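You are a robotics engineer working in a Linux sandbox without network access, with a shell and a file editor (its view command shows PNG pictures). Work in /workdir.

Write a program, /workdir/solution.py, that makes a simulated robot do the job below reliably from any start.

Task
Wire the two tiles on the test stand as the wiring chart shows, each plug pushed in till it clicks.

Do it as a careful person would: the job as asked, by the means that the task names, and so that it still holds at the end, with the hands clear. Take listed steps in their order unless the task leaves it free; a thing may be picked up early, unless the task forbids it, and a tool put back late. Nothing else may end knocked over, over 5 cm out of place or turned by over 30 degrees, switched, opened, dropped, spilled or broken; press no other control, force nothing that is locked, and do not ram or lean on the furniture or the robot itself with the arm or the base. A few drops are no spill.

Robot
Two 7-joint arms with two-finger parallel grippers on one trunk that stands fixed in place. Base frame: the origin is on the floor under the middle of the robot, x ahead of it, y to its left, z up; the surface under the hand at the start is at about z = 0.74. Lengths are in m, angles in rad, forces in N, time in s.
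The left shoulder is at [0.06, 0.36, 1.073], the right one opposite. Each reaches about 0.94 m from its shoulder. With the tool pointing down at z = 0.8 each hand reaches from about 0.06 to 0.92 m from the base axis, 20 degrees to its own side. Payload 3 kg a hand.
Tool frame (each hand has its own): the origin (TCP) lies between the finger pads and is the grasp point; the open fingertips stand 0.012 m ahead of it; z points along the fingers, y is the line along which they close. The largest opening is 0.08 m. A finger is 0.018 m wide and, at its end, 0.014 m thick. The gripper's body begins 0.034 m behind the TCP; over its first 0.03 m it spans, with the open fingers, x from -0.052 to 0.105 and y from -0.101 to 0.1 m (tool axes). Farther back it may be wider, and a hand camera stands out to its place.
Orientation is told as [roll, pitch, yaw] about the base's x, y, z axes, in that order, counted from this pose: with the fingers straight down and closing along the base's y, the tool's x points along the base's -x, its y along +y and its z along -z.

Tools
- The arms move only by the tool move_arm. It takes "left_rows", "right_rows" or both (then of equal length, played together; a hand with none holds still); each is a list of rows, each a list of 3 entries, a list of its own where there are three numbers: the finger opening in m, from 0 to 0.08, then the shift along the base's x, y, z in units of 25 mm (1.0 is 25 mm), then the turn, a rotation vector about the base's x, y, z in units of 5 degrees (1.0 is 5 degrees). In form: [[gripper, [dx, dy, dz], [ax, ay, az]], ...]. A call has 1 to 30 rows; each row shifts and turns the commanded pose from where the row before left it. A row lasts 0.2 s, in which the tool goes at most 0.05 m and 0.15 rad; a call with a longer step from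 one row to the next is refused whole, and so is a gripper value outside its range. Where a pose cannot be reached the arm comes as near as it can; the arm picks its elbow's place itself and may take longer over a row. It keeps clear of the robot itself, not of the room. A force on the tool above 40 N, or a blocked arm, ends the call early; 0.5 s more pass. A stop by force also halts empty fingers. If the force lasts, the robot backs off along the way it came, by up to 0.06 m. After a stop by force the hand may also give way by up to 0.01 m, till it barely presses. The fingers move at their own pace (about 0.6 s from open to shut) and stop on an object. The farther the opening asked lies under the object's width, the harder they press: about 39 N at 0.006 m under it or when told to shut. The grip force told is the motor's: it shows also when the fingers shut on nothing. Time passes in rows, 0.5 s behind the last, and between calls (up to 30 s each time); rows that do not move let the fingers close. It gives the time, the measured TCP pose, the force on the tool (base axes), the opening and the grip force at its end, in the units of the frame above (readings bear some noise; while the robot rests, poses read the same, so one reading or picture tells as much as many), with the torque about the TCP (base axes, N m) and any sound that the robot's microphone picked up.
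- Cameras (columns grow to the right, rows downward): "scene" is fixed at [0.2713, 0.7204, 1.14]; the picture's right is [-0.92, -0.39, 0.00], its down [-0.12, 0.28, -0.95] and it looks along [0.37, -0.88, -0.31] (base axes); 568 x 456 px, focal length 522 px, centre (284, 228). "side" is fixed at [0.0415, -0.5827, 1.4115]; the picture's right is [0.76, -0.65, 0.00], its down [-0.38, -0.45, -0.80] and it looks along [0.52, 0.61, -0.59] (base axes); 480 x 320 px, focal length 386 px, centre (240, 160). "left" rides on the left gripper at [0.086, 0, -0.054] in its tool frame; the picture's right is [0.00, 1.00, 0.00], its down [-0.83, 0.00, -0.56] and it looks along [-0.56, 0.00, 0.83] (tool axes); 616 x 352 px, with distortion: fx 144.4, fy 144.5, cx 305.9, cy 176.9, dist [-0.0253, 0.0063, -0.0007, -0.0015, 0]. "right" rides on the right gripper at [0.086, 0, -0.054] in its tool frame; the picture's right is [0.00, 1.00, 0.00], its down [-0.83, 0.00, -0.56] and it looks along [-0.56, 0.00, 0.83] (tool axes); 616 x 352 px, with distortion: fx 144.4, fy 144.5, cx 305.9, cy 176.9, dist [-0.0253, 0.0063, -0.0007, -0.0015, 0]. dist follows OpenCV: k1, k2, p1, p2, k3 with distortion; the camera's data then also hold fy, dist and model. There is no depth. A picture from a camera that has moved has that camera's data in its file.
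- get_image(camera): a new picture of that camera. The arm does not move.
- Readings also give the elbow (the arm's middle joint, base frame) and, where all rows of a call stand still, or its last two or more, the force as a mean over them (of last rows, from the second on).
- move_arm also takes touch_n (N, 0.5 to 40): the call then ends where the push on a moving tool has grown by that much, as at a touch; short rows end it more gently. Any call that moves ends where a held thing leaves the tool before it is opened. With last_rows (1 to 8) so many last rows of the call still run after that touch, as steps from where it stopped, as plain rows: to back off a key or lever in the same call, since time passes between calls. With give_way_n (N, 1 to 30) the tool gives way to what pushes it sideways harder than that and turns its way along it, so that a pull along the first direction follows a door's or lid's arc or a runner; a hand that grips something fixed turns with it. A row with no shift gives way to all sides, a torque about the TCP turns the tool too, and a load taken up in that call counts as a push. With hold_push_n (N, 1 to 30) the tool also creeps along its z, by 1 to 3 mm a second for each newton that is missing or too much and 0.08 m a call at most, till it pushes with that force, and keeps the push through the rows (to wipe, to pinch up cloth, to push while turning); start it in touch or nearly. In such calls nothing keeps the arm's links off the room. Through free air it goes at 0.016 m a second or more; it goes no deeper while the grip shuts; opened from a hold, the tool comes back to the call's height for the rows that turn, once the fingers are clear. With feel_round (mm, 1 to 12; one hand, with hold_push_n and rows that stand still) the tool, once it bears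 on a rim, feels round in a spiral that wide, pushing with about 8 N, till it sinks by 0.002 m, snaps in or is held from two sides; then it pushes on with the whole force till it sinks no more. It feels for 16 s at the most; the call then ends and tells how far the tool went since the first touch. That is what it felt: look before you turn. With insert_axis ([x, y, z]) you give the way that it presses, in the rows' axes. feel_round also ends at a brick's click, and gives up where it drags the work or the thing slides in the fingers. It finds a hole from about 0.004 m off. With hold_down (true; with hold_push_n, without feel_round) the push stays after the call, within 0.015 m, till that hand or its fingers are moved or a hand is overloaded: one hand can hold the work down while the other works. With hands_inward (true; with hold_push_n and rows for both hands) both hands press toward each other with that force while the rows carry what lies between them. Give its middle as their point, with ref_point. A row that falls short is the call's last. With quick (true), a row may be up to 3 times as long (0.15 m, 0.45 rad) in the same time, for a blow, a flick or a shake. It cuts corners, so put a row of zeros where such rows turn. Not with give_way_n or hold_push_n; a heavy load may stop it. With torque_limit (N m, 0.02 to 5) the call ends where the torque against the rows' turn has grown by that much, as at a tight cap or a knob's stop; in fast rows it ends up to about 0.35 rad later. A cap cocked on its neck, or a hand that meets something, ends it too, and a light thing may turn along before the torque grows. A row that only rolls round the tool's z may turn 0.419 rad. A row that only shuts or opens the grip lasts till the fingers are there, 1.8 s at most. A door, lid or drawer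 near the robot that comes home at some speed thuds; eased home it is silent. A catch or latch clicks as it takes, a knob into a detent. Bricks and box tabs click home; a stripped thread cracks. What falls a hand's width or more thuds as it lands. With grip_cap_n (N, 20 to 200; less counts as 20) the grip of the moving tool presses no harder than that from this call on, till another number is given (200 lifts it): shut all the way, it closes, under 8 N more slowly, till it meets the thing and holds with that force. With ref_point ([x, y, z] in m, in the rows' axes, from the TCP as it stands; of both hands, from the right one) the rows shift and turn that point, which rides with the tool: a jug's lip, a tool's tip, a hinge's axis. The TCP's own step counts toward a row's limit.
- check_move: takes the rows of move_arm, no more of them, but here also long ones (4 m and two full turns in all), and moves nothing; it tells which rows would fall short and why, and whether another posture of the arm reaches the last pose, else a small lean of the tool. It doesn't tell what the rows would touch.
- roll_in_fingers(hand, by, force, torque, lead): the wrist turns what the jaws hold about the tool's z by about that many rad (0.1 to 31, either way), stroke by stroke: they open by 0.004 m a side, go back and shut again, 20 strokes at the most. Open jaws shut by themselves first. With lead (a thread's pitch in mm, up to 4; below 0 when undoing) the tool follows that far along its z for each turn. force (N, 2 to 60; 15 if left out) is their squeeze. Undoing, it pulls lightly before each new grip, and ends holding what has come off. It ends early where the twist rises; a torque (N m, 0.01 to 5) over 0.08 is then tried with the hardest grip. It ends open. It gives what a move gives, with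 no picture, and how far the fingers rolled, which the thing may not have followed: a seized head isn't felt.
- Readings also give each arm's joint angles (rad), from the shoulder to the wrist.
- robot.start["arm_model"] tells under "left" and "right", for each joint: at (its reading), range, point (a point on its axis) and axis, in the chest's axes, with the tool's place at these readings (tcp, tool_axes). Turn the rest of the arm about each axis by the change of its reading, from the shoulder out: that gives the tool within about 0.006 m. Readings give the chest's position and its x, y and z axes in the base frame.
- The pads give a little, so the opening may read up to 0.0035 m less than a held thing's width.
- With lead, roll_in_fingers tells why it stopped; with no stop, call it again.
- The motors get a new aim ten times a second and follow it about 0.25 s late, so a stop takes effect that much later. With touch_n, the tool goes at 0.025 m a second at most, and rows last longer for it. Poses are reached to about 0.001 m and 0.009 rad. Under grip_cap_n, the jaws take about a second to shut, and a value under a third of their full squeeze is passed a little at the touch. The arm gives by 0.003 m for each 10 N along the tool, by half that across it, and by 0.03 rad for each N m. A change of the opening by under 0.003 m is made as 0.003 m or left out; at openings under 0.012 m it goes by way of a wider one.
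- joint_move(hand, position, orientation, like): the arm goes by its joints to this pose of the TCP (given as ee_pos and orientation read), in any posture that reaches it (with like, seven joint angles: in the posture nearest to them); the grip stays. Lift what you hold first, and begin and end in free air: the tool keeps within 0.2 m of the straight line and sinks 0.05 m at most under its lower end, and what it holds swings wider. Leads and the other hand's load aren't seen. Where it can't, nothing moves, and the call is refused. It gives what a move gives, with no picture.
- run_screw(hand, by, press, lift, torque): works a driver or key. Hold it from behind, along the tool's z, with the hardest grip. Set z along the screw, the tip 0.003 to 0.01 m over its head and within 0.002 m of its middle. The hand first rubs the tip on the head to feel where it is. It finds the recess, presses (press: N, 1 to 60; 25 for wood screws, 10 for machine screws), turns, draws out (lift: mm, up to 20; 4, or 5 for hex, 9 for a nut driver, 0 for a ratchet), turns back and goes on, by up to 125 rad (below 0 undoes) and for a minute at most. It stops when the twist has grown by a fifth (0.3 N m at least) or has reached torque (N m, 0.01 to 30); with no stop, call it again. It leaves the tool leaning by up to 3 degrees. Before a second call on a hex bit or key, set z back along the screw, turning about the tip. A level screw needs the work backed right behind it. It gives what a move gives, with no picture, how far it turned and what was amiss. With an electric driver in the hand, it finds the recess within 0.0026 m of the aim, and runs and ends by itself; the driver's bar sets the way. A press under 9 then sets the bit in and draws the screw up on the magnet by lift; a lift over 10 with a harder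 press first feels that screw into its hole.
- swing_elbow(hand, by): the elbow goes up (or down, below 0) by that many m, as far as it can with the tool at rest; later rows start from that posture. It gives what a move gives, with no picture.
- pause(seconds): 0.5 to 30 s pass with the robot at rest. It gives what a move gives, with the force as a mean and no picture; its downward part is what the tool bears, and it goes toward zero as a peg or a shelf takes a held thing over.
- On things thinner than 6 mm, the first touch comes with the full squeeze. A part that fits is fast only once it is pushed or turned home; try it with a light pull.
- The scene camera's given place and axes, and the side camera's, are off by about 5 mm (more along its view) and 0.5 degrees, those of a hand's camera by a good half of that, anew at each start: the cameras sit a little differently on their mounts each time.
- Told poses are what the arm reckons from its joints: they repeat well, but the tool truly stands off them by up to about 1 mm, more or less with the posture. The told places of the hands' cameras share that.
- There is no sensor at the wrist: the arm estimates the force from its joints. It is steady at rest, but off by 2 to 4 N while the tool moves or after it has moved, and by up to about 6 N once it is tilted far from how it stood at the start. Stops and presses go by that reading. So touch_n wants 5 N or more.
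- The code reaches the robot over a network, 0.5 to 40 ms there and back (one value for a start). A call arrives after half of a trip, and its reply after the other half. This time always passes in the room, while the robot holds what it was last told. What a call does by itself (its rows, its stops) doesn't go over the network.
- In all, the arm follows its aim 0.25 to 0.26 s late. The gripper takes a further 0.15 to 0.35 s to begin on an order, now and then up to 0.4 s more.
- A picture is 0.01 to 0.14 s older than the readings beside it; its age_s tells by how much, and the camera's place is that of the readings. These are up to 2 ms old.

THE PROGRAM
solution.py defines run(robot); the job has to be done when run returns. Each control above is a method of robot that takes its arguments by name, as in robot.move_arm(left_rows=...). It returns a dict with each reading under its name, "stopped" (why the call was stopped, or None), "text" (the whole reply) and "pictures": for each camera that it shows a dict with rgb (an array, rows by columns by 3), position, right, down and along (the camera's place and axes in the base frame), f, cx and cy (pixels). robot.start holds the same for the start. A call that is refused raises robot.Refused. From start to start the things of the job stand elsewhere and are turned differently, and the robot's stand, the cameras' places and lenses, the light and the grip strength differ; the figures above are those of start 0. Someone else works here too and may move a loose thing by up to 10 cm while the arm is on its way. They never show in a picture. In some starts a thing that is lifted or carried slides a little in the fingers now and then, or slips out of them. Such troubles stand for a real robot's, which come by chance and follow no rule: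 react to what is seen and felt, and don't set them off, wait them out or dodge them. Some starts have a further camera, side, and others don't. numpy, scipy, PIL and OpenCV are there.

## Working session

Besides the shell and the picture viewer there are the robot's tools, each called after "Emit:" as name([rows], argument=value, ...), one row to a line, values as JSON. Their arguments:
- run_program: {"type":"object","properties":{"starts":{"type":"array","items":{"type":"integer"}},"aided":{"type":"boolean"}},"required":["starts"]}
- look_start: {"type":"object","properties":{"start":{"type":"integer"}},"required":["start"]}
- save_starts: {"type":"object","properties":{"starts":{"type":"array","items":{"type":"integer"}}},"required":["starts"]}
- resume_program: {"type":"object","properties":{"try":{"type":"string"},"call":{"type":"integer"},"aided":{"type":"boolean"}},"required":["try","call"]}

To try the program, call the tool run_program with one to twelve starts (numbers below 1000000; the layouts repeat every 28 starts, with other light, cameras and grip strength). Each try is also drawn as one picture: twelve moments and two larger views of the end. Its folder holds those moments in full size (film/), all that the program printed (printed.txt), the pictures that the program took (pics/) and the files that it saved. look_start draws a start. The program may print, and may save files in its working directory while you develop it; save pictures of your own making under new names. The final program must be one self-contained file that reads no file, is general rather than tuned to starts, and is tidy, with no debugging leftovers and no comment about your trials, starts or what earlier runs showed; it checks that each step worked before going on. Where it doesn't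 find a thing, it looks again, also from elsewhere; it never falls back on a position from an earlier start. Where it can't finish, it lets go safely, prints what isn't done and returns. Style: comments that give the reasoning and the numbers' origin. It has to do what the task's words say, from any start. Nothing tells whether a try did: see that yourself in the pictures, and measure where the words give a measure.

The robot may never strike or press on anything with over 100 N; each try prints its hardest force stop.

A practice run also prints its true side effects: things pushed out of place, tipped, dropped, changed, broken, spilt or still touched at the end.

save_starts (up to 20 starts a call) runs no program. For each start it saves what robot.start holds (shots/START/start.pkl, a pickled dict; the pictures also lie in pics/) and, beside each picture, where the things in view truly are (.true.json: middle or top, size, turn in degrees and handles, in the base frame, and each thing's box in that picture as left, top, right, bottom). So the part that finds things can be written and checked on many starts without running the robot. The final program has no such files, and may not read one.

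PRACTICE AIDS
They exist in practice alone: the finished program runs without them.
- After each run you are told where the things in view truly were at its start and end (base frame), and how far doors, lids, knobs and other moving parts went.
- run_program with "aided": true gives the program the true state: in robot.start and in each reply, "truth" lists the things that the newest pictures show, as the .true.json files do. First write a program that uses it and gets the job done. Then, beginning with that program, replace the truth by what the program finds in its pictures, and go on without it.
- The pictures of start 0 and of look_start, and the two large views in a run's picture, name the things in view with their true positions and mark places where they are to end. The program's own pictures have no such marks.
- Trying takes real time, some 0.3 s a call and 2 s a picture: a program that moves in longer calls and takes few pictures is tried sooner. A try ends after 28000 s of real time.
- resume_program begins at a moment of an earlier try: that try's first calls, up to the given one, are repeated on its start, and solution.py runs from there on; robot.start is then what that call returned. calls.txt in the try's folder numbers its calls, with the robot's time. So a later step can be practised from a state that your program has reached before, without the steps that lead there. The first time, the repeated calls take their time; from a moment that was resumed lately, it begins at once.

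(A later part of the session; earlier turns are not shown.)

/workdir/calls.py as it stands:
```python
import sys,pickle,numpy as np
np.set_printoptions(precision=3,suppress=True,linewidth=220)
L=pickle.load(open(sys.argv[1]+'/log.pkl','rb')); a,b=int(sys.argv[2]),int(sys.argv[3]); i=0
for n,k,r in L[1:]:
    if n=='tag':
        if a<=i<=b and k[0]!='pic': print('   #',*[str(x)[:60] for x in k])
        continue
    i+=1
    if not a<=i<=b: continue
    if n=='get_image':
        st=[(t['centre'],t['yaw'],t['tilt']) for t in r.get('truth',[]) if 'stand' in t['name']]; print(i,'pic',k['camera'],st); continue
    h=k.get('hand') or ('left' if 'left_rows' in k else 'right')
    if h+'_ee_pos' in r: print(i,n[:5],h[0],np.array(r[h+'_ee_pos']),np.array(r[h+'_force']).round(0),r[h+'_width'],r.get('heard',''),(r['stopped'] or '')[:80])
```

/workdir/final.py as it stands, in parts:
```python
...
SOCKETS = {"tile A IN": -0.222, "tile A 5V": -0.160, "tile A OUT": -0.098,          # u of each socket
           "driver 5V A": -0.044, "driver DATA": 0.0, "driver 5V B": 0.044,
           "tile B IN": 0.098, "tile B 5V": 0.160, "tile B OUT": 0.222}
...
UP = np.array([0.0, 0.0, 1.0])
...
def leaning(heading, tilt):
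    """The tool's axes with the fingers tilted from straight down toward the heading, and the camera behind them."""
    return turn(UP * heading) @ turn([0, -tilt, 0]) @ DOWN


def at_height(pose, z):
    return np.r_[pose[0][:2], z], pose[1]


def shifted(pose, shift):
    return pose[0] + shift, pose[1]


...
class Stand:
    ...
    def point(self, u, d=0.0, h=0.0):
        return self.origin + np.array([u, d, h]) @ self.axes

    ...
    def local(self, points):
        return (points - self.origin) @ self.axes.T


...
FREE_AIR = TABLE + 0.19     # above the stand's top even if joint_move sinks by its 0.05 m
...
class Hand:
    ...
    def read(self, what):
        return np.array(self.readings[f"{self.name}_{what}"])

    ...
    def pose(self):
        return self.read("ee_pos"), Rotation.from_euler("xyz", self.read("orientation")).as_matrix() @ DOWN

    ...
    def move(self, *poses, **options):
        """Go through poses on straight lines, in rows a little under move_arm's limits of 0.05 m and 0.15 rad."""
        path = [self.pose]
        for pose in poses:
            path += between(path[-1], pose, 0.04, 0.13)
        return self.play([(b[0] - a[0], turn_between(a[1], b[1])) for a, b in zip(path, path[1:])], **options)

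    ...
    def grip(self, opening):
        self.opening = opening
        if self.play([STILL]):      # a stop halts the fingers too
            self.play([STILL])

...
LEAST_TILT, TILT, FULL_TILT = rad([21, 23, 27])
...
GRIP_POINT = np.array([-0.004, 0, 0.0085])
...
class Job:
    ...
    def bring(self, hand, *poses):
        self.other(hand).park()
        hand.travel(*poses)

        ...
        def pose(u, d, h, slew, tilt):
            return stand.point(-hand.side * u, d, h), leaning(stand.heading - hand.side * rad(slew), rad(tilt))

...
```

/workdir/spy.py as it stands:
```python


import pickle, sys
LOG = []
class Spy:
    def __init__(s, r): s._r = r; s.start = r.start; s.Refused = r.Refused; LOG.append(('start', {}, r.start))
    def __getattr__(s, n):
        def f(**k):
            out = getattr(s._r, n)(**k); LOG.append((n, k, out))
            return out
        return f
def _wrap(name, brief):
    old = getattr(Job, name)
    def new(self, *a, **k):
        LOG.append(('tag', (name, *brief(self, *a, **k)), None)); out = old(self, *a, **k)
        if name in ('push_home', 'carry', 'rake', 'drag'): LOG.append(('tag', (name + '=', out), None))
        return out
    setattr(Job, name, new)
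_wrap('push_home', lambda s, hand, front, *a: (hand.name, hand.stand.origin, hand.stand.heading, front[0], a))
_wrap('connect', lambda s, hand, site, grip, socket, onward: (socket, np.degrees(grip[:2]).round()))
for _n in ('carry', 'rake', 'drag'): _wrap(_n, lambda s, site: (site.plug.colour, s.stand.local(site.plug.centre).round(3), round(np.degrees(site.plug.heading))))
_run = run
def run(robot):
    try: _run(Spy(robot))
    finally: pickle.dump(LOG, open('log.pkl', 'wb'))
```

```bash
cd /workdir && tail -n 130 final.py; python calls.py runs/031_start4 0 400 | grep -n -i -E "stop|inject" | head -30; cat runs/031_start4/printed.txt | tail
```

```text
                    if self.push_home(hand, front, *((22, 36) if attempt else (15, 30))):
                        self.seated.add(socket)
                        self.reached_for, self.askew = [], 0
                        hand.grip(0.026)        # 5 mm beside the body, and still clear of the next socket's plug
                        hand.move(shifted(hand.pose, UP * 0.06 - self.stand.inward * 0.015))
                        return
                aside = -aside
                hand.reach(self.stage(socket, grip, aside), touch_n=TUG)
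            raise Setback("the plug does not go in")
        finally:
            if hand.holding:
                hand.move(self.stage(socket, grip), touch_n=2 * TUG)
                self.other(hand).park()
                goals = [grip_pose(Plug(site.plug.colour, spot, hand.stand.heading), grip._replace(slew=0))
                         for spot in site.spots()]
                self.put_down(hand, next((goal for goal in goals if hand.can_follow([hand.pose, goal])), goals[0]))

    def take_aim(self, hand, colour, held, grip, trust):
        """Measure the sockets and the held plug in one picture, so that the camera's error is the same for both.

        Gives the nose's tip in the tool's frame, and the tool's axes that point the plug straight in. From behind,
        the plug is seen no better than it was on the bench, so a small slide is believed only as far as the trust.
        """
        view, (place, axes) = hand.look(), hand.pose
        if not hand.holding:
            raise Setback("the plug slipped out of the fingers")
        if sightings := sight_sockets(view, hand.stand, self.empty_sockets()):
            hand.stand, _ = fit_stand(hand.stand, sightings, 0.002)
        expected = Plug(colour, place + axes @ held, hand.stand.heading)
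        plug = fit_plug(expected, [view], (0.001, 0.002, 0.003, 0, 0.2), close=True, pale=True)
        slide = (plug.centre - expected.centre) @ expected.axes
        # The wrist makes up for pitch between the least tilt and 34 degrees, and the socket takes 3 more.
        tilts = LEAST_TILT, rad(34)
        upright = tilts[0] - rad(3) < grip.tilt - plug.pitch < tilts[1] + rad(3)
        if plug.likeness < 0.5 or not upright or np.abs(slide).max() > 0.005:
            self.askew += 1
            if self.askew % 3:      # where new grips change nothing, the picture may be wrong: the push will tell
                raise Setback("the plug sits askew in the fingers")
            trust = float(plug.likeness > 0.8)
        elif plug.pitch > rad(3) or abs(slide[2]) > 0.0025:         # beyond the fit's error, so it has truly slid
            trust = 1
        centre = expected.centre + expected.axes @ (slide * (trust, 1, trust))
        plug = Plug(colour, centre, expected.heading, trust * plug.pitch)
        # Pushed nose up, a plug buckles at the pads and jams, so the aim errs by a degree the other way.
        tilt = np.clip(grip.tilt - plug.pitch - rad(1), *tilts)
        return (plug.centre + TIP[colour] * plug.axes[:, 0] - place) @ axes, leaning(plug.heading, tilt)

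    @contextmanager
    def stand_held_down(self, holder, socket):
        """Press the shut fingertips on the stand's top, at its front edge, where they also keep it from tipping."""
        # The holder keeps a gripper's width from the socket, and leans away from the other hand.
        u = np.clip(SOCKETS[socket] - holder.side * 0.22, -0.225, 0.225)
        heading = self.stand.heading - holder.side * rad(60)
        top = holder.stand.point(u, -0.013, STAND_BOX[1][2] + 0.016), leaning(heading, rad(30))
        try:
            holder.travel(shifted(top, UP * 0.1 - along(heading) * 0.04), top)
            holder.opening = 0
            holder.reach(shifted(top, UP * 0.005))
            holder.play([STILL])
            wanted = holder.read("force")[2] + HOLD_DOWN            # counted from the reading in free air
            for _ in range(6):
                missing = wanted - holder.read("force")[2]
                if missing < 4:
                    break
                holder.nudge(-UP * min(0.005, 0.93 * missing * GIVE))
            if wanted - holder.read("force")[2] > HOLD_DOWN / 2:
                self.stand_known = False
                raise Setback("the stand is not under the holding hand")
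            yield
        finally:
            holder.move(at_height(holder.pose, FREE_AIR + 0.04))

    def push_home(self, hand, front, at_rim, inside):
        """Push in from 5 mm before the socket in small steps until the click, or else draw back. Tells if it clicked.

        The two limits are for a nose that bears on the rim, within the first 3 mm, and for one that is inside.
        """
        inward = hand.stand.inward
        hand.reach(shifted(front, UP * 0.015 - inward * 0.004), front, touch_n=TUG)
        hand.move(front)            # takes up what is left of the way, and gives a force reading at rest
        rest, hand.clicked = hand.read("force"), False
        for step in [0.005] * 2 + [0.002] * 14:     # in all: the gap, the nose's 12 mm and the arm's give at 40 N
            stopped = hand.nudge(inward * step)
            force, depth = (rest - hand.read("force")) @ inward, (hand.pose[0] - front[0]) @ inward - 0.005
            if hand.clicked or stopped or force > (at_rim if depth < 0.003 else inside):
                break
        if not stopped:             # ease off, or the hand would spring forward when the fingers open
            hand.nudge(-inward * max(0, force - 4) * 1.2 * GIVE)
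        if not hand.clicked:
            hand.move(shifted(front, -inward * 0.004))
        return hand.clicked

    # ---- The whole job

    def attempt(self, what, step, *arguments):
        """Run a step. After a setback, say what it was and bring the hands up, empty."""
        try:
            step(*arguments)
        except (Setback, self.robot.Refused) as setback:
            print(f"{what}: {setback}")
            for hand in self.hands:
                if hand.pose[0][2] < FREE_AIR - 0.01:
                    hand.let_go()

    def wire(self, colour, link):
        # With two leads of a colour half in, their loose ends could be mixed up.
        begun = [other for other_colour, other in self.unwired() if other_colour == colour and self.seated & set(other)]
        if begun and link not in begun:
            return
        for step in range(16):      # two steps would do; making room for others must not use up all of the rest
            if set(link) <= self.seated:
                return
            self.attempt(" - ".join(link), self.advance, colour, link, step < 7)

    def work(self):
        for _ in range(2):          # the second round is for what failed, or was found open at the last look
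            for colour, link in self.unwired():
                self.wire(colour, link)
            for u in (-0.1, 0.1):
                self.attempt("last look", self.overview, u)
            if not self.unwired():
                break
        for hand in self.hands:
            self.attempt("parking", hand.park)
        missing = [" - ".join(link) for _, link in self.unwired()]
        print("Not wired: " + "; ".join(missing) if missing else "All four leads clicked home.")


def run(robot):
    Job(robot).work()
305:287 move_ l [0.636 0.005 0.759] [-1.  0.  4.] 0.0245  stopped in row 2 (left hand): the force on the tool changed by as much as was as
338:318 move_ l [0.782 0.143 0.843] [ 2. -0.  3.] 0.0099  stopped in row 2 (left hand): the force on the tool passed its limit at 40 N (th
injected shove
injected shove
All four leads clicked home.
```

```bash
cd /workdir && python calls.py runs/031_start4 0 400 | sed -n 195,232p | cut -c1-220; ls runs/031_start4 | head; cat calls.py
```

```text
185 move_ r [ 0.814 -0.17   0.883] [ 3. -1.  0.] 0.0  
186 move_ r [ 0.813 -0.17   0.883] [ 3. -1.  1.] 0.0  
187 move_ r [ 0.813 -0.17   0.878] [ 2. -1.  2.] 0.0  
188 move_ r [ 0.814 -0.17   0.877] [ 1. -2.  6.] 0.0  
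189 move_ r [ 0.814 -0.17   0.877] [-2. -2. 14.] 0.0  
190 move_ r [ 0.814 -0.17   0.877] [-4. -2. 19.] 0.0  
191 move_ r [ 0.814 -0.17   0.877] [-5. -2. 22.] 0.0  
   # push_home left [ 0.799 -0.047  0.802] 0.021326975960271884 [0.762 0.049 0.811] (15, 30)
192 move_ l [0.762 0.049 0.811] [ 1. -0.  2.] 0.0152  
193 move_ l [0.762 0.049 0.811] [ 2. -0.  2.] 0.0152  
194 move_ l [0.766 0.049 0.81 ] [ 1. -0.  1.] 0.0152  
195 move_ l [0.77 0.05 0.81] [-7.  2.  1.] 0.0152  
196 move_ l [0.772 0.05  0.81 ] [-6.  1.  1.] 0.0152  
197 move_ l [0.772 0.05  0.81 ] [-10.   2.   2.] 0.0152  
198 move_ l [0.773 0.05  0.81 ] [-13.   2.   2.] 0.0152  
199 move_ l [0.774 0.05  0.81 ] [-18.   4.   3.] 0.0152  
200 move_ l [0.777 0.05  0.81 ] [-14.   4.   3.] 0.0152 snap 
201 move_ l [0.778 0.05  0.81 ] [ 4. -1. -1.] 0.0152  
   # push_home= True
202 move_ l [0.779 0.05  0.809] [ 1. -0.  3.] 0.0262  
203 move_ l [0.762 0.049 0.87 ] [ 1. -1.  0.] 0.0262  
204 move_ r [ 0.813 -0.17   0.957] [ 4. -0. -2.] 0.0  
205 move_ l [0.763 0.049 0.931] [ 1. -0.  1.] 0.0262  
206 joint l [0.469 0.419 1.1  ] [ 1. -0.  0.] 0.0262  
207 joint r [ 0.763 -0.237  0.944] [ 1. -1. -1.] 0.0  
208 move_ r [ 0.762 -0.237  0.844] [ 1. -2.  0.] 0.0  
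209 move_ r [ 0.811 -0.236  0.843] [-20.  -1.   3.] 0.0  
210 move_ r [ 0.768 -0.239  0.843] [ 2. -2. -1.] 0.0  
211 move_ r [ 0.762 -0.237  0.929] [ 0. -1. -1.] 0.0  
212 move_ r [ 0.762 -0.237  0.93 ] [-0. -0. -1.] 0.0259  
213 joint r [ 0.47  -0.42   1.101] [ 0. -3. -0.] 0.0259  
214 joint l [0.66  0.134 0.931] [0. 1. 0.] 0.0262  
215 move_ l [0.66  0.134 0.931] [-0.  1.  0.] 0.0262  
216 pic left [([0.843, -0.048, 0.801], -88.0, 0)]
   # connect tile A 5V [ 0. 27.]
217 joint l [0.757 0.246 0.93 ] [ 1. -1.  0.] 0.0262  
218 move_ l [0.756 0.244 0.881] [ 2. -1.  3.] 0.0262  
219 move_ l [0.756 0.244 0.881] [ 2. -1.  2.] 0.0262  
calls.txt
film
film.png
log.pkl
pics
printed.txt
solution.py
import sys,pickle,numpy as np
np.set_printoptions(precision=3,suppress=True,linewidth=220)
L=pickle.load(open(sys.argv[1]+'/log.pkl','rb')); a,b=int(sys.argv[2]),int(sys.argv[3]); i=0
for n,k,r in L[1:]:
    if n=='tag':
        if a<=i<=b and k[0]!='pic': print('   #',*[str(x)[:60] for x in k])
        continue
    i+=1
    if not a<=i<=b: continue
    if n=='get_image':
        st=[(t['centre'],t['yaw'],t['tilt']) for t in r.get('truth',[]) if 'stand' in t['name']]; print(i,'pic',k['camera'],st); continue
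    h=k.get('hand') or ('left' if 'left_rows' in k else 'right')
    if h+'_ee_pos' in r: print(i,n[:5],h[0],np.array(r[h+'_ee_pos']),np.array(r[h+'_force']).round(0),r[h+'_width'],r.get('heard',''),(r['stopped'] or '')[:80])
```

```bash
cd /workdir && cat > inj2.py <<'EOF'


_wire = Job.wire
_done = []
def _shoving(self, colour, link):
    """practice only: shoves one end of the stand before each red link"""
    if colour == 'red' and link not in _done:
        _done.append(link); hand = self.right if len(_done) == 1 else self.left
        st = self.stand; p = st.point(-hand.side * 0.285, -0.015, 0.01), leaning(st.heading - hand.side * rad(30), rad(10))
        self.bring(hand, shifted(p, UP * 0.13), p); hand.opening = 0; hand.move(p, touch_n=12)
        hand.move(shifted(p, hand.side * st.right * 0.055 - st.inward * 0.01), touch_n=34); print('at', st.local(hand.pose[0]), hand.read('force'))
        hand.move(p); hand.move(at_height(p, FREE_AIR)); hand.grip(0.026); print('injected shove')
    return _wire(self, colour, link)
Job.wire = _shoving
EOF
cat final.py inj2.py spy.py > solution.py; tail -5 spy.py
```

```text
for _n in ('carry', 'rake', 'drag'): _wrap(_n, lambda s, site: (site.plug.colour, s.stand.local(site.plug.centre).round(3), round(np.degrees(site.plug.heading))))
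_run = run
def run(robot):
    try: _run(Spy(robot))
    finally: pickle.dump(LOG, open('log.pkl', 'wb'))
```

Emit:
run_program(starts=[4,10], aided=true)

```text
start 4: the program ran to its end; ended at 623 s after 410 calls; force stops 1, the hardest at 40 N; side effects: none; picture: runs/032_start4/film.png
truly, at the start (base frame, m): power lead middle [0.694, 0.325, 0.743]; power plug middle [0.8, 0.329, 0.747], turned -115.0 degrees; power plug middle [0.76, 0.242, 0.747], turned -115.0 degrees; data lead middle [0.622, 0.031, 0.743]; data plug middle [0.711, 0.071, 0.747], turned -83.0 degrees; data plug middle [0.722, -0.025, 0.747], turned -83.0 degrees; data lead middle [0.551, -0.069, 0.743]; data plug middle [0.649, -0.025, 0.747], turned -92.0 degrees; data plug middle [0.645, -0.121, 0.747], turned -92.0 degrees; power lead middle [0.571, -0.229, 0.743]; power plug middle [0.674, -0.205, 0.747], turned -104.0 degrees; power plug middle [0.652, -0.298, 0.747], turned -104.0 degrees; thumb nut middle [0.62, 0.418, 0.747], turned -90.0 degrees
truly, at the end (base frame, m): power lead middle [0.752, 0.017, 0.802]; power plug middle [0.783, -0.004, 0.802], turned 89.0 degrees; power plug middle [0.781, 0.111, 0.802], turned -87.0 degrees; data lead middle [0.706, 0.069, 0.784]; data plug middle [0.782, 0.173, 0.802], turned -87.0 degrees; data plug middle [0.786, -0.048, 0.802], turned -91.0 degrees; data lead middle [0.702, -0.048, 0.784]; data plug middle [0.784, 0.05, 0.802], turned -89.0 degrees; data plug middle [0.787, -0.146, 0.802], turned -90.0 degrees; power lead middle [0.708, -0.139, 0.789]; power plug middle [0.786, -0.208, 0.802], turned -91.0 degrees; power plug middle [0.784, -0.092, 0.802], turned -89.0 degrees; thumb nut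 middle [0.62, 0.418, 0.747], turned -90.0 degrees; controller card middle [0.618, 0.48, 0.747], turned -90.0 degrees; sign surround middle [0.53, 0.585, 0.752], turned -90.0 degrees; red dot matrix block middle [0.618, 0.545, 0.747], turned -80.0 degrees
at [ 0.264486   -0.01113455  0.02434939] [ 1.1 -2.9  0.1]
injected shove
at [-0.27598702 -0.0106024   0.01914939] [ 0.1 -0.1  1.2]
injected shove
All four leads clicked home.

start 10: the program ran to its end; ended at 621 s after 407 calls; force stops 1, the hardest at 40 N; side effects: none; picture: runs/032_start10/film.png
truly, at the start (base frame, m): power lead middle [0.542, 0.247, 0.743]; power plug middle [0.612, 0.328, 0.747], turned -68.0 degrees; power plug middle [0.648, 0.239, 0.747], turned -68.0 degrees; data lead middle [0.556, 0.086, 0.743]; data plug middle [0.644, 0.148, 0.747], turned -81.0 degrees; data plug middle [0.659, 0.053, 0.747], turned -81.0 degrees; data lead middle [0.575, -0.096, 0.743]; data plug middle [0.67, -0.047, 0.747], turned -89.0 degrees; data plug middle [0.672, -0.143, 0.747], turned -89.0 degrees; power lead middle [0.634, -0.297, 0.743]; power plug middle [0.727, -0.246, 0.747], turned -88.0 degrees; power plug middle [0.731, -0.341, 0.747], turned -88.0 degrees; thumb nut middle [0.57, 0.468, 0.747], turned -90.0 degrees
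truly, at the end (base frame, m): power lead middle [0.653, 0.148, 0.791]; power plug middle [0.737, 0.098, 0.802], turned -87.0 degrees; power plug middle [0.727, 0.212, 0.802], turned -83.0 degrees; data lead middle [0.655, 0.156, 0.784]; data plug middle [0.723, 0.274, 0.802], turned -83.0 degrees; data plug middle [0.743, 0.054, 0.802], turned -87.0 degrees; data lead middle [0.67, 0.05, 0.78]; data plug middle [0.751, -0.044, 0.802], turned -87.0 degrees; data plug middle [0.734, 0.151, 0.802], turned -84.0 degrees; power lead middle [0.674, -0.043, 0.787]; power plug middle [0.756, -0.106, 0.802], turned -86.0 degrees; power plug middle [0.745, 0.009, 0.802], turned -85.0 degrees; thumb nut middle [0.57, 0.468, 0.747], turned -90.0 degrees; controller card middle [0.568, 0.53, 0.747], turned -90.0 degrees; thumb nut middle [0.64, 0.468, 0.747], turned -90.0 degrees; buzzer middle [0.64, 0.53, 0.753], turned -90.0 degrees
at [ 0.26707539 -0.01168097  0.02519246] [-2.5 -8.6  3.1]
injected shove
at [-0.26620057 -0.00776139  0.01899246] [-2.7  1.   1.3]
injected shove
All four leads clicked home.
```

```bash
cd /workdir && python calls.py runs/032_start4 203 222 | cut -c1-200; python calls.py runs/032_start10 200 222 | cut -c1-200
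```

```text
203 move_ l [0.778 0.05  0.811] [-16.   4.   2.] 0.0152 snap 
204 move_ l [0.778 0.05  0.811] [ 1. -0. -0.] 0.0152  
   # push_home= True
205 move_ l [0.778 0.05  0.811] [-0.  0.  0.] 0.0262  
206 move_ l [0.763 0.05  0.871] [ 2. -0.  1.] 0.0262  
207 move_ r [ 0.813 -0.171  0.957] [ 2. -0. -0.] 0.0  
208 move_ l [0.764 0.05  0.931] [2. 0. 1.] 0.0262  
209 joint l [0.47 0.42 1.1 ] [ 2. -0.  1.] 0.0262  
210 joint r [ 0.818 -0.332  0.942] [-0.  1.  0.] 0.0  
211 move_ r [ 0.818 -0.33   0.825] [-1. -1.  0.] 0.0  stopped in row 4 (right hand): the force on the tool changed by as much as was a
212 move_ r [ 0.814 -0.311  0.826] [ 1. -3.  0.] 0.0  stopped in row 2 (right hand): the force on the tool changed by as much as was a
213 move_ r [ 0.819 -0.319  0.826] [-4. -2.  3.] 0.0  stopped in row 1 (right hand): the force on the tool passed its limit at 40 N (t
214 move_ r [ 0.818 -0.332  0.929] [ 2. -1. -0.] 0.0  
215 move_ r [ 0.818 -0.332  0.93 ] [ 2. -1. -1.] 0.0259  
216 joint r [ 0.47 -0.42  1.1 ] [ 1. -1. -0.] 0.0259  
217 joint l [0.66  0.134 0.931] [1. 0. 1.] 0.0262  
218 move_ l [0.66  0.134 0.932] [1. 0. 1.] 0.0262  
219 pic left [([0.841, -0.047, 0.801], -89.0, 0)]
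   # connect tile A 5V [ 0. 27.]
220 joint l [0.757 0.244 0.93 ] [ 1. -2.  2.] 0.0262  
221 move_ l [0.757 0.244 0.88 ] [ 2. -0.  3.] 0.0262  
222 move_ l [0.757 0.244 0.88 ] [ 2. -0.  2.] 0.0262  
200 move_ l [0.696 0.152 0.863] [-1.  0. -1.] 0.0151  
201 joint r [ 0.763 -0.102  0.979] [-1. -1.  0.] 0.0262  
202 move_ r [ 0.779 -0.066  0.884] [-1.  0. -0.] 0.0  
203 move_ r [ 0.778 -0.066  0.884] [-1.  1. -0.] 0.0  
204 move_ r [ 0.779 -0.066  0.879] [-1.  0.  0.] 0.0  
205 move_ r [ 0.779 -0.066  0.877] [-3. -0.  5.] 0.0  
206 move_ r [ 0.779 -0.066  0.877] [-6. -1. 12.] 0.0  
207 move_ r [ 0.779 -0.066  0.877] [-7. -1. 17.] 0.0  
208 move_ r [ 0.779 -0.066  0.877] [-8. -2. 19.] 0.0  
209 move_ r [ 0.779 -0.066  0.877] [-9. -2. 22.] 0.0  
   # push_home left [0.755 0.058 0.802] 0.09271370195400618 [0.712 0.15  0.811] (15, 30)
210 move_ l [0.712 0.15  0.81 ] [-0.  1.  1.] 0.0151  
211 move_ l [0.712 0.15  0.811] [-0.  1. -0.] 0.0151  
212 move_ l [0.717 0.151 0.81 ] [-2.  1. -2.] 0.0151  
213 move_ l [0.719 0.151 0.81 ] [-10.   2.  -1.] 0.0151  
214 move_ l [0.721 0.151 0.81 ] [-8.  1. -1.] 0.0151  
215 move_ l [0.722 0.151 0.81 ] [-12.   2.   0.] 0.0151  
216 move_ l [0.723 0.151 0.81 ] [-17.   2.   1.] 0.0151  
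217 move_ l [0.724 0.152 0.81 ] [-20.   2.   2.] 0.0151  
218 move_ l [0.724 0.152 0.81 ] [-25.   2.   3.] 0.0151  
219 move_ l [0.727 0.152 0.81 ] [-21.   3.   2.] 0.0151 snap 
220 move_ l [0.727 0.152 0.81 ] [-4.  1. -2.] 0.0151  
   # push_home= True
221 move_ l [0.729 0.151 0.81 ] [-2.  1. -1.] 0.0262  
222 move_ l [0.713 0.15  0.87 ] [ 0.  0. -1.] 0.0262  
```

View /workdir/runs/032_start4/film.png

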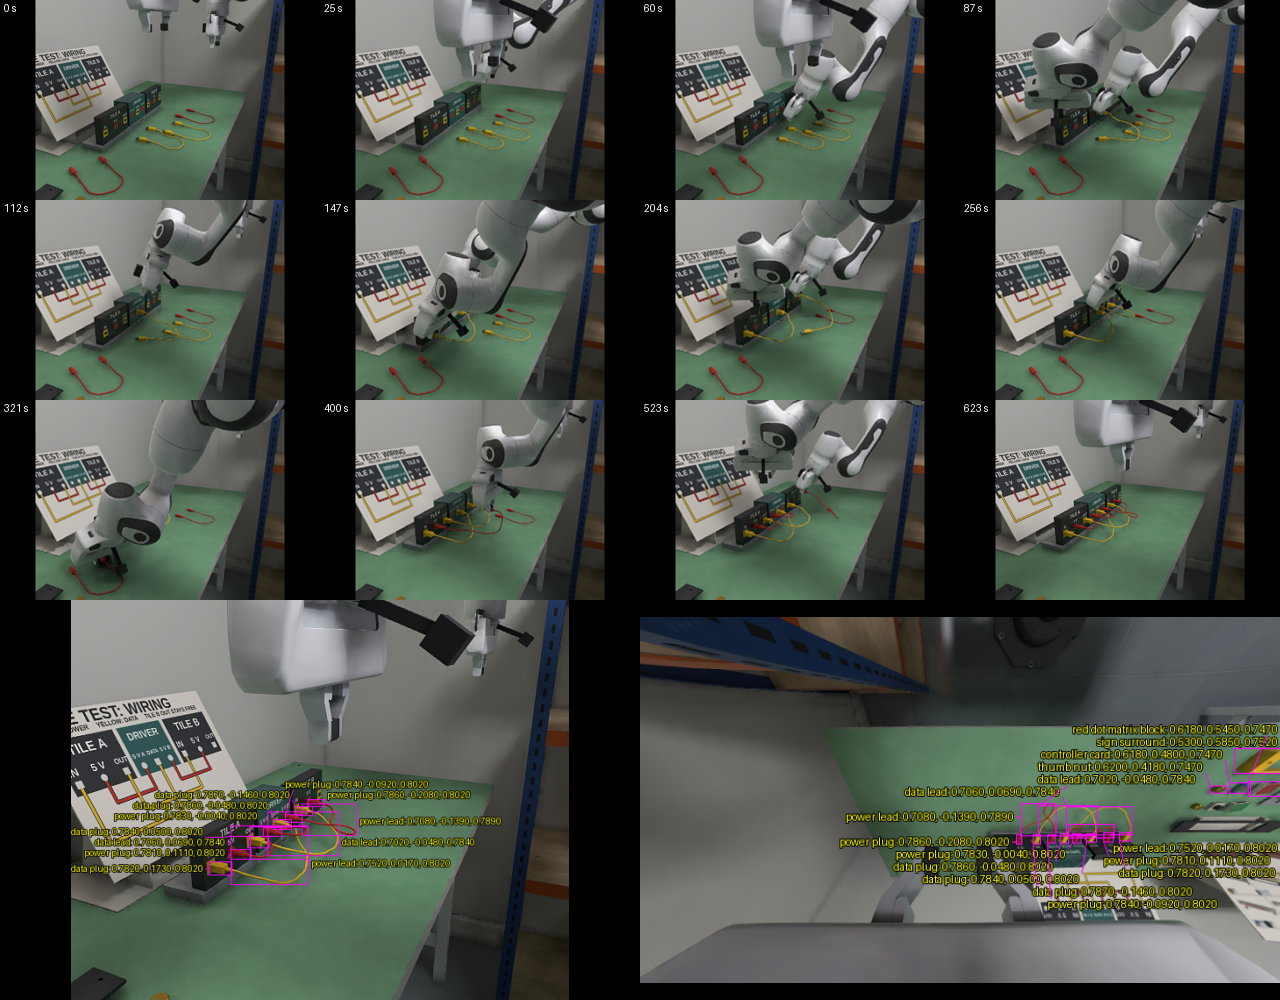

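```bash
cd /workdir && cat > inj2.py <<'EOF'


_wire = Job.wire
_done = []
def _shoving(self, colour, link):
    """practice only: shifts the stand by a seated plug before each red link"""
    if colour == 'red' and link not in _done:
        _done.append(link); hand = self.left
        st = hand.stand; p = st.point(SOCKETS['tile A IN'], 0.018, GRIP_POINT[2]), leaning(st.heading, FULL_TILT)
        self.bring(hand, shifted(p, UP * 0.13), p); hand.opening = 0.03; hand.move(shifted(p, UP * 0.04 - st.inward * 0.015), p); hand.grip(0)
        s = 1 if len(_done) == 1 else -1
        hand.move(shifted(p, -s * st.right * 0.022 - s * st.inward * 0.018), touch_n=34); print('at', st.local(hand.pose[0]), hand.read('force'), hand.read('width'))
        hand.grip(0.03); hand.move(at_height(hand.pose, FREE_AIR)); print('injected shove')
    return _wire(self, colour, link)
Job.wire = _shoving
EOF
cat final.py inj2.py spy.py > solution.py
```

```text
(no output)
```

Emit:
run_program(starts=[4,10], aided=true)

```text
start 4: the program ran to its end; ended at 778 s after 512 calls; force stops 0; side effects: none; picture: runs/033_start4/film.png
truly, at the start (base frame, m): power lead middle [0.694, 0.325, 0.743]; power plug middle [0.8, 0.329, 0.747], turned -115.0 degrees; power plug middle [0.76, 0.242, 0.747], turned -115.0 degrees; data lead middle [0.622, 0.031, 0.743]; data plug middle [0.711, 0.071, 0.747], turned -83.0 degrees; data plug middle [0.722, -0.025, 0.747], turned -83.0 degrees; data lead middle [0.551, -0.069, 0.743]; data plug middle [0.649, -0.025, 0.747], turned -92.0 degrees; data plug middle [0.645, -0.121, 0.747], turned -92.0 degrees; power lead middle [0.571, -0.229, 0.743]; power plug middle [0.674, -0.205, 0.747], turned -104.0 degrees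; power plug middle [0.652, -0.298, 0.747], turned -104.0 degrees; thumb nut middle [0.62, 0.418, 0.747], turned -90.0 degrees
truly, at the end (base frame, m): power lead middle [0.745, 0.018, 0.802]; power plug middle [0.779, 0.001, 0.802], turned 89.0 degrees; power plug middle [0.777, 0.116, 0.802], turned -87.0 degrees; data lead middle [0.706, 0.071, 0.777]; data plug middle [0.777, 0.178, 0.802], turned -86.0 degrees; data plug middle [0.783, -0.044, 0.802], turned -88.0 degrees; data lead middle [0.7, -0.046, 0.78]; data plug middle [0.78, 0.054, 0.802], turned -88.0 degrees; data plug middle [0.785, -0.141, 0.802], turned -90.0 degrees; power lead middle [0.705, -0.136, 0.787]; power plug middle [0.784, -0.203, 0.802], turned -90.0 degrees; power plug middle [0.781, -0.088, 0.802], turned -88.0 degrees; thumb nut middle [0.62, 0.418, 0.747], turned -90.0 degrees; controller card middle [0.618, 0.48, 0.747], turned -90.0 degrees; sign surround middle [0.53, 0.585, 0.752], turned -90.0 degrees; red dot matrix block middle [0.618, 0.545, 0.747], turned -80.0 degrees
at [-0.22972337  0.03454825  0.00933651] [ 12.6 -27.5   1.2] 0.0152
injected shove
tile A 5V - driver 5V A: the test stand has moved
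tile A 5V - driver 5V A: the plug lies too near the stand
tile A 5V - driver 5V A: the plug sits askew in the fingers
tile A 5V - driver 5V A: the left hand was held up on its way
tile A 5V - driver 5V A: the left hand was held up on its way
tile A 5V - driver 5V A: the left hand was held up on its way
at [-0.21952838  0.00683826  0.00757741] [-1.7  3.1  1.2] 0.015
injected shove
All four leads clicked home.

start 10: the program ran to its end; ended at 636 s after 438 calls; force stops 0; side effects: none; picture: runs/033_start10/film.png
truly, at the start (base frame, m): power lead middle [0.542, 0.247, 0.743]; power plug middle [0.612, 0.328, 0.747], turned -68.0 degrees; power plug middle [0.648, 0.239, 0.747], turned -68.0 degrees; data lead middle [0.556, 0.086, 0.743]; data plug middle [0.644, 0.148, 0.747], turned -81.0 degrees; data plug middle [0.659, 0.053, 0.747], turned -81.0 degrees; data lead middle [0.575, -0.096, 0.743]; data plug middle [0.67, -0.047, 0.747], turned -89.0 degrees; data plug middle [0.672, -0.143, 0.747], turned -89.0 degrees; power lead middle [0.634, -0.297, 0.743]; power plug middle [0.727, -0.246, 0.747], turned -88.0 degrees; power plug middle [0.731, -0.341, 0.747], turned -88.0 degrees; thumb nut middle [0.57, 0.468, 0.747], turned -90.0 degrees
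truly, at the end (base frame, m): power lead middle [0.641, 0.153, 0.79]; power plug middle [0.727, 0.105, 0.802], turned -85.0 degrees; power plug middle [0.712, 0.219, 0.802], turned -80.0 degrees; data lead middle [0.643, 0.162, 0.784]; data plug middle [0.708, 0.281, 0.802], turned -81.0 degrees; data plug middle [0.734, 0.062, 0.802], turned -85.0 degrees; data lead middle [0.662, 0.056, 0.779]; data plug middle [0.746, -0.035, 0.802], turned -85.0 degrees; data plug middle [0.723, 0.158, 0.802], turned -82.0 degrees; power lead middle [0.667, -0.037, 0.787]; power plug middle [0.751, -0.097, 0.802], turned -85.0 degrees; power plug middle [0.737, 0.017, 0.802], turned -83.0 degrees; thumb nut middle [0.57, 0.468, 0.747], turned -90.0 degrees; controller card middle [0.568, 0.53, 0.747], turned -90.0 degrees; thumb nut middle [0.64, 0.468, 0.747], turned -90.0 degrees; buzzer middle [0.64, 0.53, 0.753], turned -90.0 degrees
at [-0.22944754  0.03448862  0.00834967] [ 11.5 -25.9  -0.5] 0.0153
injected shove
tile A 5V - driver 5V A: the test stand has moved
at [-0.21944278  0.01407515  0.0086457 ] [ 4.7  1.6 -0.6] 0.0151
injected shove
All four leads clicked home.
```

```bash
cd /workdir && cp final.py solution.py && python calls.py runs/033_start4 238 345 | cut -c1-210
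```

```text
238 pic right [([0.834, -0.039, 0.801], -88.0, 0)]
239 move_ r [ 0.732 -0.143  0.883] [-1. -1.  1.] 0.0  
240 move_ r [ 0.732 -0.143  0.881] [-0. -1.  2.] 0.0  
241 pic right [([0.834, -0.039, 0.801], -88.0, 0)]
242 move_ r [ 0.693 -0.105  0.862] [-0. -0. -2.] 0.0  
243 move_ r [ 0.693 -0.105  0.862] [-0. -0. -2.] 0.0  
244 pic right [([0.834, -0.039, 0.801], -88.0, 0)]
245 move_ r [ 0.698 -0.204  0.861] [ 2. -0. -1.] 0.0  
246 move_ r [ 0.698 -0.205  0.861] [ 2. -1. -2.] 0.0  
247 pic right [([0.834, -0.039, 0.801], -88.0, 0)]
248 move_ r [ 0.698 -0.206  0.931] [-1. -1. -2.] 0.0  
249 joint r [ 0.47 -0.42  1.1 ] [ 2. -1. -2.] 0.0  
250 joint l [0.648 0.137 0.93 ] [0. 2. 2.] 0.0302  
251 move_ l [0.648 0.137 0.93 ] [0. 2. 2.] 0.0302  
252 pic left [([0.834, -0.039, 0.801], -88.0, 0)]
   # connect tile A 5V [ 0. 27.]
253 joint l [0.756 0.245 0.93 ] [ 1. -1.  2.] 0.0302  
254 move_ l [0.756 0.246 0.88 ] [1. 1. 3.] 0.0253  
255 move_ l [0.757 0.246 0.88 ] [1. 1. 3.] 0.0253  
256 pic left []
257 move_ l [0.758 0.244 0.803] [ 1. -1.  3.] 0.0253  
258 move_ l [0.758 0.244 0.803] [ 1. -1.  3.] 0.0253  
259 pic left []
260 move_ l [0.758 0.244 0.755] [-1.  1.  7.] 0.0251  
261 move_ l [0.758 0.244 0.755] [1. 0. 5.] 0.0125  
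262 move_ l [0.733 0.143 0.861] [1. 1. 1.] 0.0125  
263 move_ l [0.733 0.143 0.861] [1. 1. 1.] 0.0125  
264 pic left [([0.834, -0.039, 0.801], -88.0, 0)]
265 move_ l [0.734 0.118 0.862] [1. 0. 1.] 0.0125  
266 joint r [ 0.788 -0.135  0.978] [ 0. -2.  1.] 0.0  
267 move_ r [ 0.806 -0.1    0.884] [ 4. -2. -1.] 0.0  
268 move_ r [ 0.805 -0.1    0.883] [ 4. -2. -1.] 0.0  
269 move_ r [ 0.806 -0.1    0.878] [ 4. -2.  1.] 0.0  
270 move_ r [ 0.806 -0.1    0.877] [ 2. -2.  6.] 0.0  
271 move_ r [ 0.806 -0.1    0.877] [-1. -3. 13.] 0.0  
272 move_ r [ 0.806 -0.1    0.877] [-2. -3. 18.] 0.0  
273 move_ r [ 0.806 -0.1    0.877] [-3. -3. 19.] 0.0  
   # push_home left [ 0.792 -0.04   0.801] 0.045604823270229286 [0.752 0.117 0.811] (15, 30)
274 move_ l [0.752 0.118 0.811] [1. 0. 2.] 0.0125  
275 move_ l [0.753 0.117 0.81 ] [1. 0. 2.] 0.0125  
276 move_ l [0.757 0.118 0.81 ] [ 1. -1.  2.] 0.0125  
277 move_ l [0.76  0.118 0.811] [-7.  1.  3.] 0.0125  
278 move_ l [0.761 0.118 0.811] [-11.   2.   4.] 0.0125  
279 move_ l [0.762 0.118 0.811] [-14.   2.   5.] 0.0125  
280 move_ l [0.762 0.118 0.811] [-18.   3.   6.] 0.0125  
281 move_ l [0.764 0.118 0.811] [-17.   3.   6.] 0.0123  
282 move_ l [0.767 0.118 0.811] [-18.   3.   7.] 0.0125 snap 
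283 move_ l [0.767 0.118 0.811] [-4.  1.  4.] 0.0125  
   # push_home= True
284 move_ l [0.767 0.118 0.811] [1. 0. 2.] 0.0264  
285 move_ l [0.752 0.117 0.87 ] [ 2. -1.  2.] 0.0264  
286 move_ r [ 0.805 -0.1    0.957] [ 3. -2. -3.] 0.0  
287 joint r [ 0.47  -0.42   1.099] [ 1.  2. -2.] 0.0  
288 move_ l [0.752 0.117 0.93 ] [ 1.  0. -0.] 0.0264  
289 joint l [0.648 0.138 0.93 ] [ 0. -0.  0.] 0.0264  
290 move_ l [0.648 0.138 0.93 ] [ 0. -0.  0.] 0.0264  
291 pic left [([0.834, -0.039, 0.801], -88.0, 0)]
   # carry red [-0.346 -0.012 -0.055] 43
292 joint l [0.791 0.309 0.93 ] [-1. -0.  2.] 0.0264  
293 move_ l [0.79  0.309 0.88 ] [0. 0. 1.] 0.0264  
294 move_ l [0.79  0.309 0.88 ] [1. 0. 1.] 0.0264  
295 pic left []
296 move_ l [0.792 0.307 0.804] [1. 0. 1.] 0.0264  
297 move_ l [0.792 0.307 0.804] [1. 0. 1.] 0.0264  
298 pic left []
299 move_ l [0.792 0.307 0.804] [1. 0. 1.] 0.0344  
300 move_ l [0.792 0.308 0.93 ] [ 1.  2. -0.] 0.0344  
301 joint l [0.648 0.138 0.93 ] [ 1. -0.  0.] 0.0344  
302 move_ l [0.648 0.138 0.93 ] [ 1. -0.  0.] 0.0344  
303 pic left [([0.834, -0.039, 0.801], -88.0, 0)]
   # carry red [-0.345 -0.012 -0.055] 43
304 joint l [0.791 0.308 0.929] [-1. -1. -0.] 0.0344  
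305 move_ l [0.789 0.308 0.88 ] [0. 0. 1.] 0.0254  
306 move_ l [0.789 0.308 0.88 ] [0. 0. 1.] 0.0254  
307 pic left []
308 move_ l [0.791 0.307 0.804] [-0.  1.  2.] 0.0254  
309 move_ l [0.791 0.307 0.804] [-0.  1.  2.] 0.0254  
310 pic left []
311 move_ l [0.789 0.304 0.754] [-1.  0.  2.] 0.0254  
312 move_ l [0.789 0.304 0.754] [-1.  0.  2.] 0.0125  
313 move_ l [0.633 0.003 0.861] [-0.  1.  0.] 0.0125  
314 move_ l [0.632 0.003 0.756] [0. 0. 2.] 0.0125  
315 move_ l [0.632 0.003 0.756] [0. 0. 1.] 0.0245  
316 move_ l [0.632 0.003 0.93 ] [-0.  1. -0.] 0.0245  
   # carry= True
317 joint l [0.649 0.137 0.931] [1. 0. 0.] 0.0245  
318 move_ l [0.649 0.137 0.931] [ 1. -0.  0.] 0.0245  
319 pic left [([0.834, -0.039, 0.801], -88.0, 0)]
   # connect driver 5V A [ 0. 27.]
320 joint l [0.629 0.024 0.93 ] [1. 0. 0.] 0.0245  
321 move_ l [0.629 0.025 0.88 ] [ 0. -1.  3.] 0.0245  
322 move_ l [0.629 0.025 0.88 ] [ 0. -0.  3.] 0.0245  
323 pic left [([0.834, -0.039, 0.801], -88.0, 0)]
324 move_ l [0.629 0.025 0.804] [0. 1. 2.] 0.0245  
325 move_ l [0.629 0.025 0.804] [0. 1. 2.] 0.0245  
326 pic left [([0.834, -0.039, 0.801], -88.0, 0)]
327 move_ l [0.632 0.025 0.758] [ 1. -0.  8.] 0.0245  
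328 move_ l [0.634 0.026 0.758] [2. 1. 7.] 0.0125  
329 move_ l [0.736 0.026 0.859] [-0.  0.  0.] 0.0125  
330 move_ l [0.736 0.026 0.859] [-0.  0.  0.] 0.0125  
331 pic left [([0.834, -0.039, 0.801], -88.0, 0)]
332 move_ l [0.739 0.002 0.862] [1. 1. 0.] 0.0125  
333 move_ l [0.626 0.003 0.758] [3. 1. 3.] 0.0125  stopped in row 6 (left hand): the force on the tool changed by as much as was as
334 move_ l [0.626 0.004 0.758] [2. 1. 3.] 0.0234  
335 move_ l [0.625 0.004 0.93 ] [1. 0. 1.] 0.0235  
336 joint l [0.648 0.138 0.931] [-1. -1. -1.] 0.0235  
337 move_ l [0.648 0.137 0.931] [-1. -1. -0.] 0.0235  
338 pic left [([0.834, -0.039, 0.801], -88.0, 0)]
   # connect driver 5V A [ 0. 27.]
339 joint l [0.639 0.042 0.931] [-1.  2.  0.] 0.0235  
340 move_ l [0.639 0.042 0.879] [-1. -1.  3.] 0.0266  
341 move_ l [0.639 0.042 0.88 ] [-1. -1.  2.] 0.0266  
342 pic left [([0.834, -0.039, 0.801], -88.0, 0)]
343 move_ l [0.64  0.042 0.805] [-0.  0.  3.] 0.0266  
344 move_ l [0.64  0.042 0.805] [-0.  0.  3.] 0.0266  
345 pic left [([0.834, -0.039, 0.801], -88.0, 0)]
```

```bash
cd /workdir && python calls.py runs/033_start4 345 420 | cut -c1-210; ls runs/033_start4/pics | sed -n 1,80p | tr '\n' ' '; cat mp.py
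```

```text
345 pic left [([0.834, -0.039, 0.801], -88.0, 0)]
346 move_ l [0.641 0.042 0.763] [-1.  1.  4.] 0.0256  stopped in row 2 (left hand): the force on the tool changed by as much as was as
347 move_ l [0.641 0.042 0.762] [-1.  1.  4.] 0.0334  
348 move_ l [0.64  0.043 0.928] [-1. -0.  0.] 0.0336  
349 joint l [0.648 0.138 0.931] [-0. -0. -0.] 0.0336  
350 move_ l [0.648 0.138 0.931] [-0. -0. -0.] 0.0336  
351 pic left [([0.834, -0.039, 0.801], -88.0, 0)]
   # connect driver 5V A [ 0. 27.]
352 joint l [0.639 0.041 0.931] [-0.  1.  2.] 0.0336  
353 move_ l [0.639 0.042 0.88 ] [-0.  0.  2.] 0.0256  
354 move_ l [0.639 0.042 0.88 ] [-0.  0.  1.] 0.0256  
355 pic left [([0.834, -0.039, 0.801], -88.0, 0)]
356 move_ l [0.64  0.04  0.804] [-1.  0.  3.] 0.0256  
357 move_ l [0.64  0.04  0.805] [-1.  0.  3.] 0.0256  
358 pic left [([0.834, -0.039, 0.801], -88.0, 0)]
359 move_ l [0.641 0.044 0.762] [-1.  0.  5.] 0.0254  stopped in row 2 (left hand): the force on the tool changed by as much as was as
360 move_ l [0.641 0.043 0.761] [-1.  1.  4.] 0.0334  
361 move_ l [0.641 0.043 0.929] [ 0.  0. -0.] 0.0334  
362 joint l [0.648 0.138 0.93 ] [0. 0. 0.] 0.0334  
363 move_ l [0.648 0.138 0.93 ] [0. 0. 0.] 0.0334  
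364 pic left [([0.834, -0.039, 0.801], -88.0, 0)]
   # carry red [-0.084  0.149 -0.055] -91
365 joint l [0.639 0.042 0.93 ] [-0.  0.  2.] 0.0334  
366 move_ l [0.639 0.042 0.88 ] [-1.  0.  2.] 0.0254  
367 move_ l [0.639 0.042 0.88 ] [-1.  0.  2.] 0.0254  
368 pic left [([0.834, -0.039, 0.801], -88.0, 0)]
369 move_ l [0.641 0.04  0.804] [-0.  2.  3.] 0.0254  
370 move_ l [0.641 0.04  0.804] [-0.  2.  3.] 0.0254  
371 pic left [([0.834, -0.039, 0.801], -88.0, 0)]
372 move_ l [0.642 0.043 0.762] [-0.  1.  4.] 0.0256  stopped in row 2 (left hand): the force on the tool changed by as much as was as
373 move_ l [0.641 0.043 0.761] [-1.  1.  4.] 0.0334  
374 move_ l [0.641 0.043 0.929] [-0.  1.  0.] 0.0336  
375 joint l [0.648 0.137 0.93 ] [-0. -2.  0.] 0.0336  
376 move_ l [0.648 0.137 0.93 ] [ 0. -2.  0.] 0.0336  
377 pic left [([0.834, -0.039, 0.801], -88.0, 0)]
   # carry red [-0.084  0.148 -0.055] -89
   # carry= False
   # rake red [-0.084  0.148 -0.055] -89
   # rake= False
   # drag red [-0.084  0.148 -0.055] -89
378 joint l [0.616 0.098 0.931] [2. 2. 0.] 0.0336  
379 move_ l [0.617 0.098 0.82 ] [-1.  0.  2.] 0.0237  
380 move_ l [0.617 0.098 0.82 ] [-1.  0.  2.] 0.0237  
381 pic left [([0.834, -0.039, 0.801], -88.0, 0)]
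382 move_ l [0.617 0.098 0.752] [-2.  2.  5.] 0.0235  
383 move_ l [0.617 0.098 0.752] [-1.  1.  3.] 0.0021  
384 move_ l [0.594 0.122 0.753] [-0.  0.  2.] 0.0019  
385 move_ l [0.594 0.122 0.753] [-0.  0.  2.] 0.024  
386 move_ l [0.593 0.122 0.93 ] [-1.  1. -0.] 0.024  
   # drag= True
387 joint l [0.649 0.138 0.93 ] [-1.  0. -1.] 0.024  
388 move_ l [0.648 0.138 0.93 ] [-1.  0. -1.] 0.024  
389 pic left [([0.834, -0.039, 0.801], -88.0, 0)]
   # connect driver 5V A [ 0. 27.]
390 joint l [0.637 0.08  0.93 ] [-1. -0.  0.] 0.024  
391 move_ l [0.638 0.081 0.88 ] [-1.  0.  2.] 0.024  
392 move_ l [0.638 0.081 0.88 ] [-1.  0.  2.] 0.024  
393 pic left [([0.834, -0.039, 0.801], -88.0, 0)]
394 move_ l [0.639 0.08  0.804] [1. 0. 2.] 0.024  
395 move_ l [0.639 0.08  0.804] [1. 0. 2.] 0.024  
396 pic left [([0.834, -0.039, 0.801], -88.0, 0)]
397 move_ l [0.638 0.081 0.755] [-0. -1.  4.] 0.024  
398 move_ l [0.639 0.08  0.755] [0. 1. 4.] 0.0126  
399 move_ l [0.738 0.027 0.861] [-2.  1.  1.] 0.0126  
400 move_ l [0.738 0.027 0.861] [-2.  1.  1.] 0.0126  
401 pic left [([0.834, -0.039, 0.801], -88.0, 0)]
402 move_ l [0.739 0.003 0.862] [0. 2. 1.] 0.0126  
403 joint r [ 0.793 -0.251  0.978] [ 3. -2. -0.] 0.0  
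404 move_ r [ 0.811 -0.216  0.884] [ 3. -0. -0.] 0.0  
405 move_ r [ 0.811 -0.216  0.883] [ 3.  0. -1.] 0.0  
406 move_ r [ 0.811 -0.216  0.878] [ 3. -1.  1.] 0.0  
407 move_ r [ 0.811 -0.216  0.877] [ 1. -1.  7.] 0.0  
408 move_ r [ 0.811 -0.216  0.877] [-2. -1. 14.] 0.0  
409 move_ r [ 0.811 -0.216  0.877] [-4. -1. 19.] 0.0  
410 move_ r [ 0.811 -0.216  0.877] [-5. -1. 21.] 0.0  
   # push_home left [ 0.792 -0.041  0.801] 0.048649096358027916 [0.757 0.    0.81 ] (15, 30)
411 move_ l [0.758 0.    0.811] [1. 0. 2.] 0.0126  
412 move_ l [0.757 0.001 0.81 ] [1. 0. 2.] 0.0126  
413 move_ l [0.762 0.    0.81 ] [1. 0. 1.] 0.0126  
414 move_ l [0.765 0.002 0.811] [-8.  4.  4.] 0.0126  
415 move_ l [0.766 0.002 0.811] [-9.  3.  4.] 0.0126  
416 move_ l [0.768 0.002 0.811] [-11.   4.   4.] 0.0126  
417 move_ l [0.77  0.002 0.811] [-11.   5.   4.] 0.0126 snap 
418 move_ l [0.77  0.002 0.81 ] [1. 3. 2.] 0.0126  
   # push_home= True
419 move_ l [0.769 0.001 0.81 ] [-1.  2.  2.] 0.0256  
420 move_ l [0.754 0.    0.87 ] [ 2. -1.  1.] 0.0258  
000_left.json 000_left.png 000_right.json 000_right.png 000_scene.json 000_scene.png 000_side.json 000_side.png 004_left.json 004_left.png 009_left.json 009_left.png 012_left.json 012_left.png 016_left.json 016_left.png 019_left.json 019_left.png 023_left.json 023_left.png 026_left.json 026_left.png 034_right.json 034_right.png 037_right.json 037_right.png 040_right.json 040_right.png 044_right.json 044_right.png 047_right.json 047_right.png 051_right.json 051_right.png 057_left.json 057_left.png 063_right.json 063_right.png 067_right.json 067_right.png 073_right.json 073_right.png 107_left.json 107_left.png 112_left.json 112_left.png 116_left.json 116_left.png 122_left.json 122_left.png 153_right.json 153_right.png 157_right.json 157_right.png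 161_right.json 161_right.png 167_right.json 167_right.png 198_right.json 198_right.png 203_left.json 203_left.png 207_left.json 207_left.png 213_left.json 213_left.png 249_left.json 249_left.png 253_left.json 253_left.png 257_left.json 257_left.png 260_left.json 260_left.png 263_left.json 263_left.png 266_left.json 266_left.png 273_right.json 273_right.png import sys,cv2,glob,numpy as np
run,cols,sc=sys.argv[1],int(sys.argv[2]),float(sys.argv[3]); T=[]
for n in sys.argv[4:]:
    p=glob.glob(f'{run}/pics/{int(n):03d}_*.png')[0]; im=cv2.resize(cv2.imread(p)[::-1,::-1],None,fx=sc,fy=sc,interpolation=cv2.INTER_CUBIC)
    cv2.putText(im,p.split('/')[-1][:-4],(5,20),0,0.6,(255,255,255),2); T.append(im)
while len(T)%cols: T.append(T[0]*0)
cv2.imwrite('v/m.png',np.vstack([np.hstack(T[i:i+cols]) for i in range(0,len(T),cols)]))
```

```bash
cd /workdir && ls runs/033_start4/pics/*.png | sed 's/.*\///' | tail -n 45 | tr '\n' ' '
```

```text
263_left.png 266_left.png 273_right.png 276_right.png 279_right.png 282_right.png 287_left.png 292_left.png 295_left.png 301_left.png 329_left.png 334_left.png 337_left.png 342_left.png 347_left.png 350_left.png 360_left.png 364_left.png 368_left.png 373_left.png 381_left.png 385_left.png 388_left.png 395_left.png 399_left.png 402_left.png 408_left.png 413_left.png 416_left.png 422_left.png 426_left.png 435_left.png 439_left.png 442_left.png 447_left.png 481_right.png 485_right.png 488_right.png 493_right.png 519_right.png 523_right.png 526_right.png 532_right.png 558_left.png 562_right.png 
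```

```bash
cd /workdir && python mp.py runs/033_start4 2 1.0 364 368 373 381 385 388
```

```text
(no output)
```

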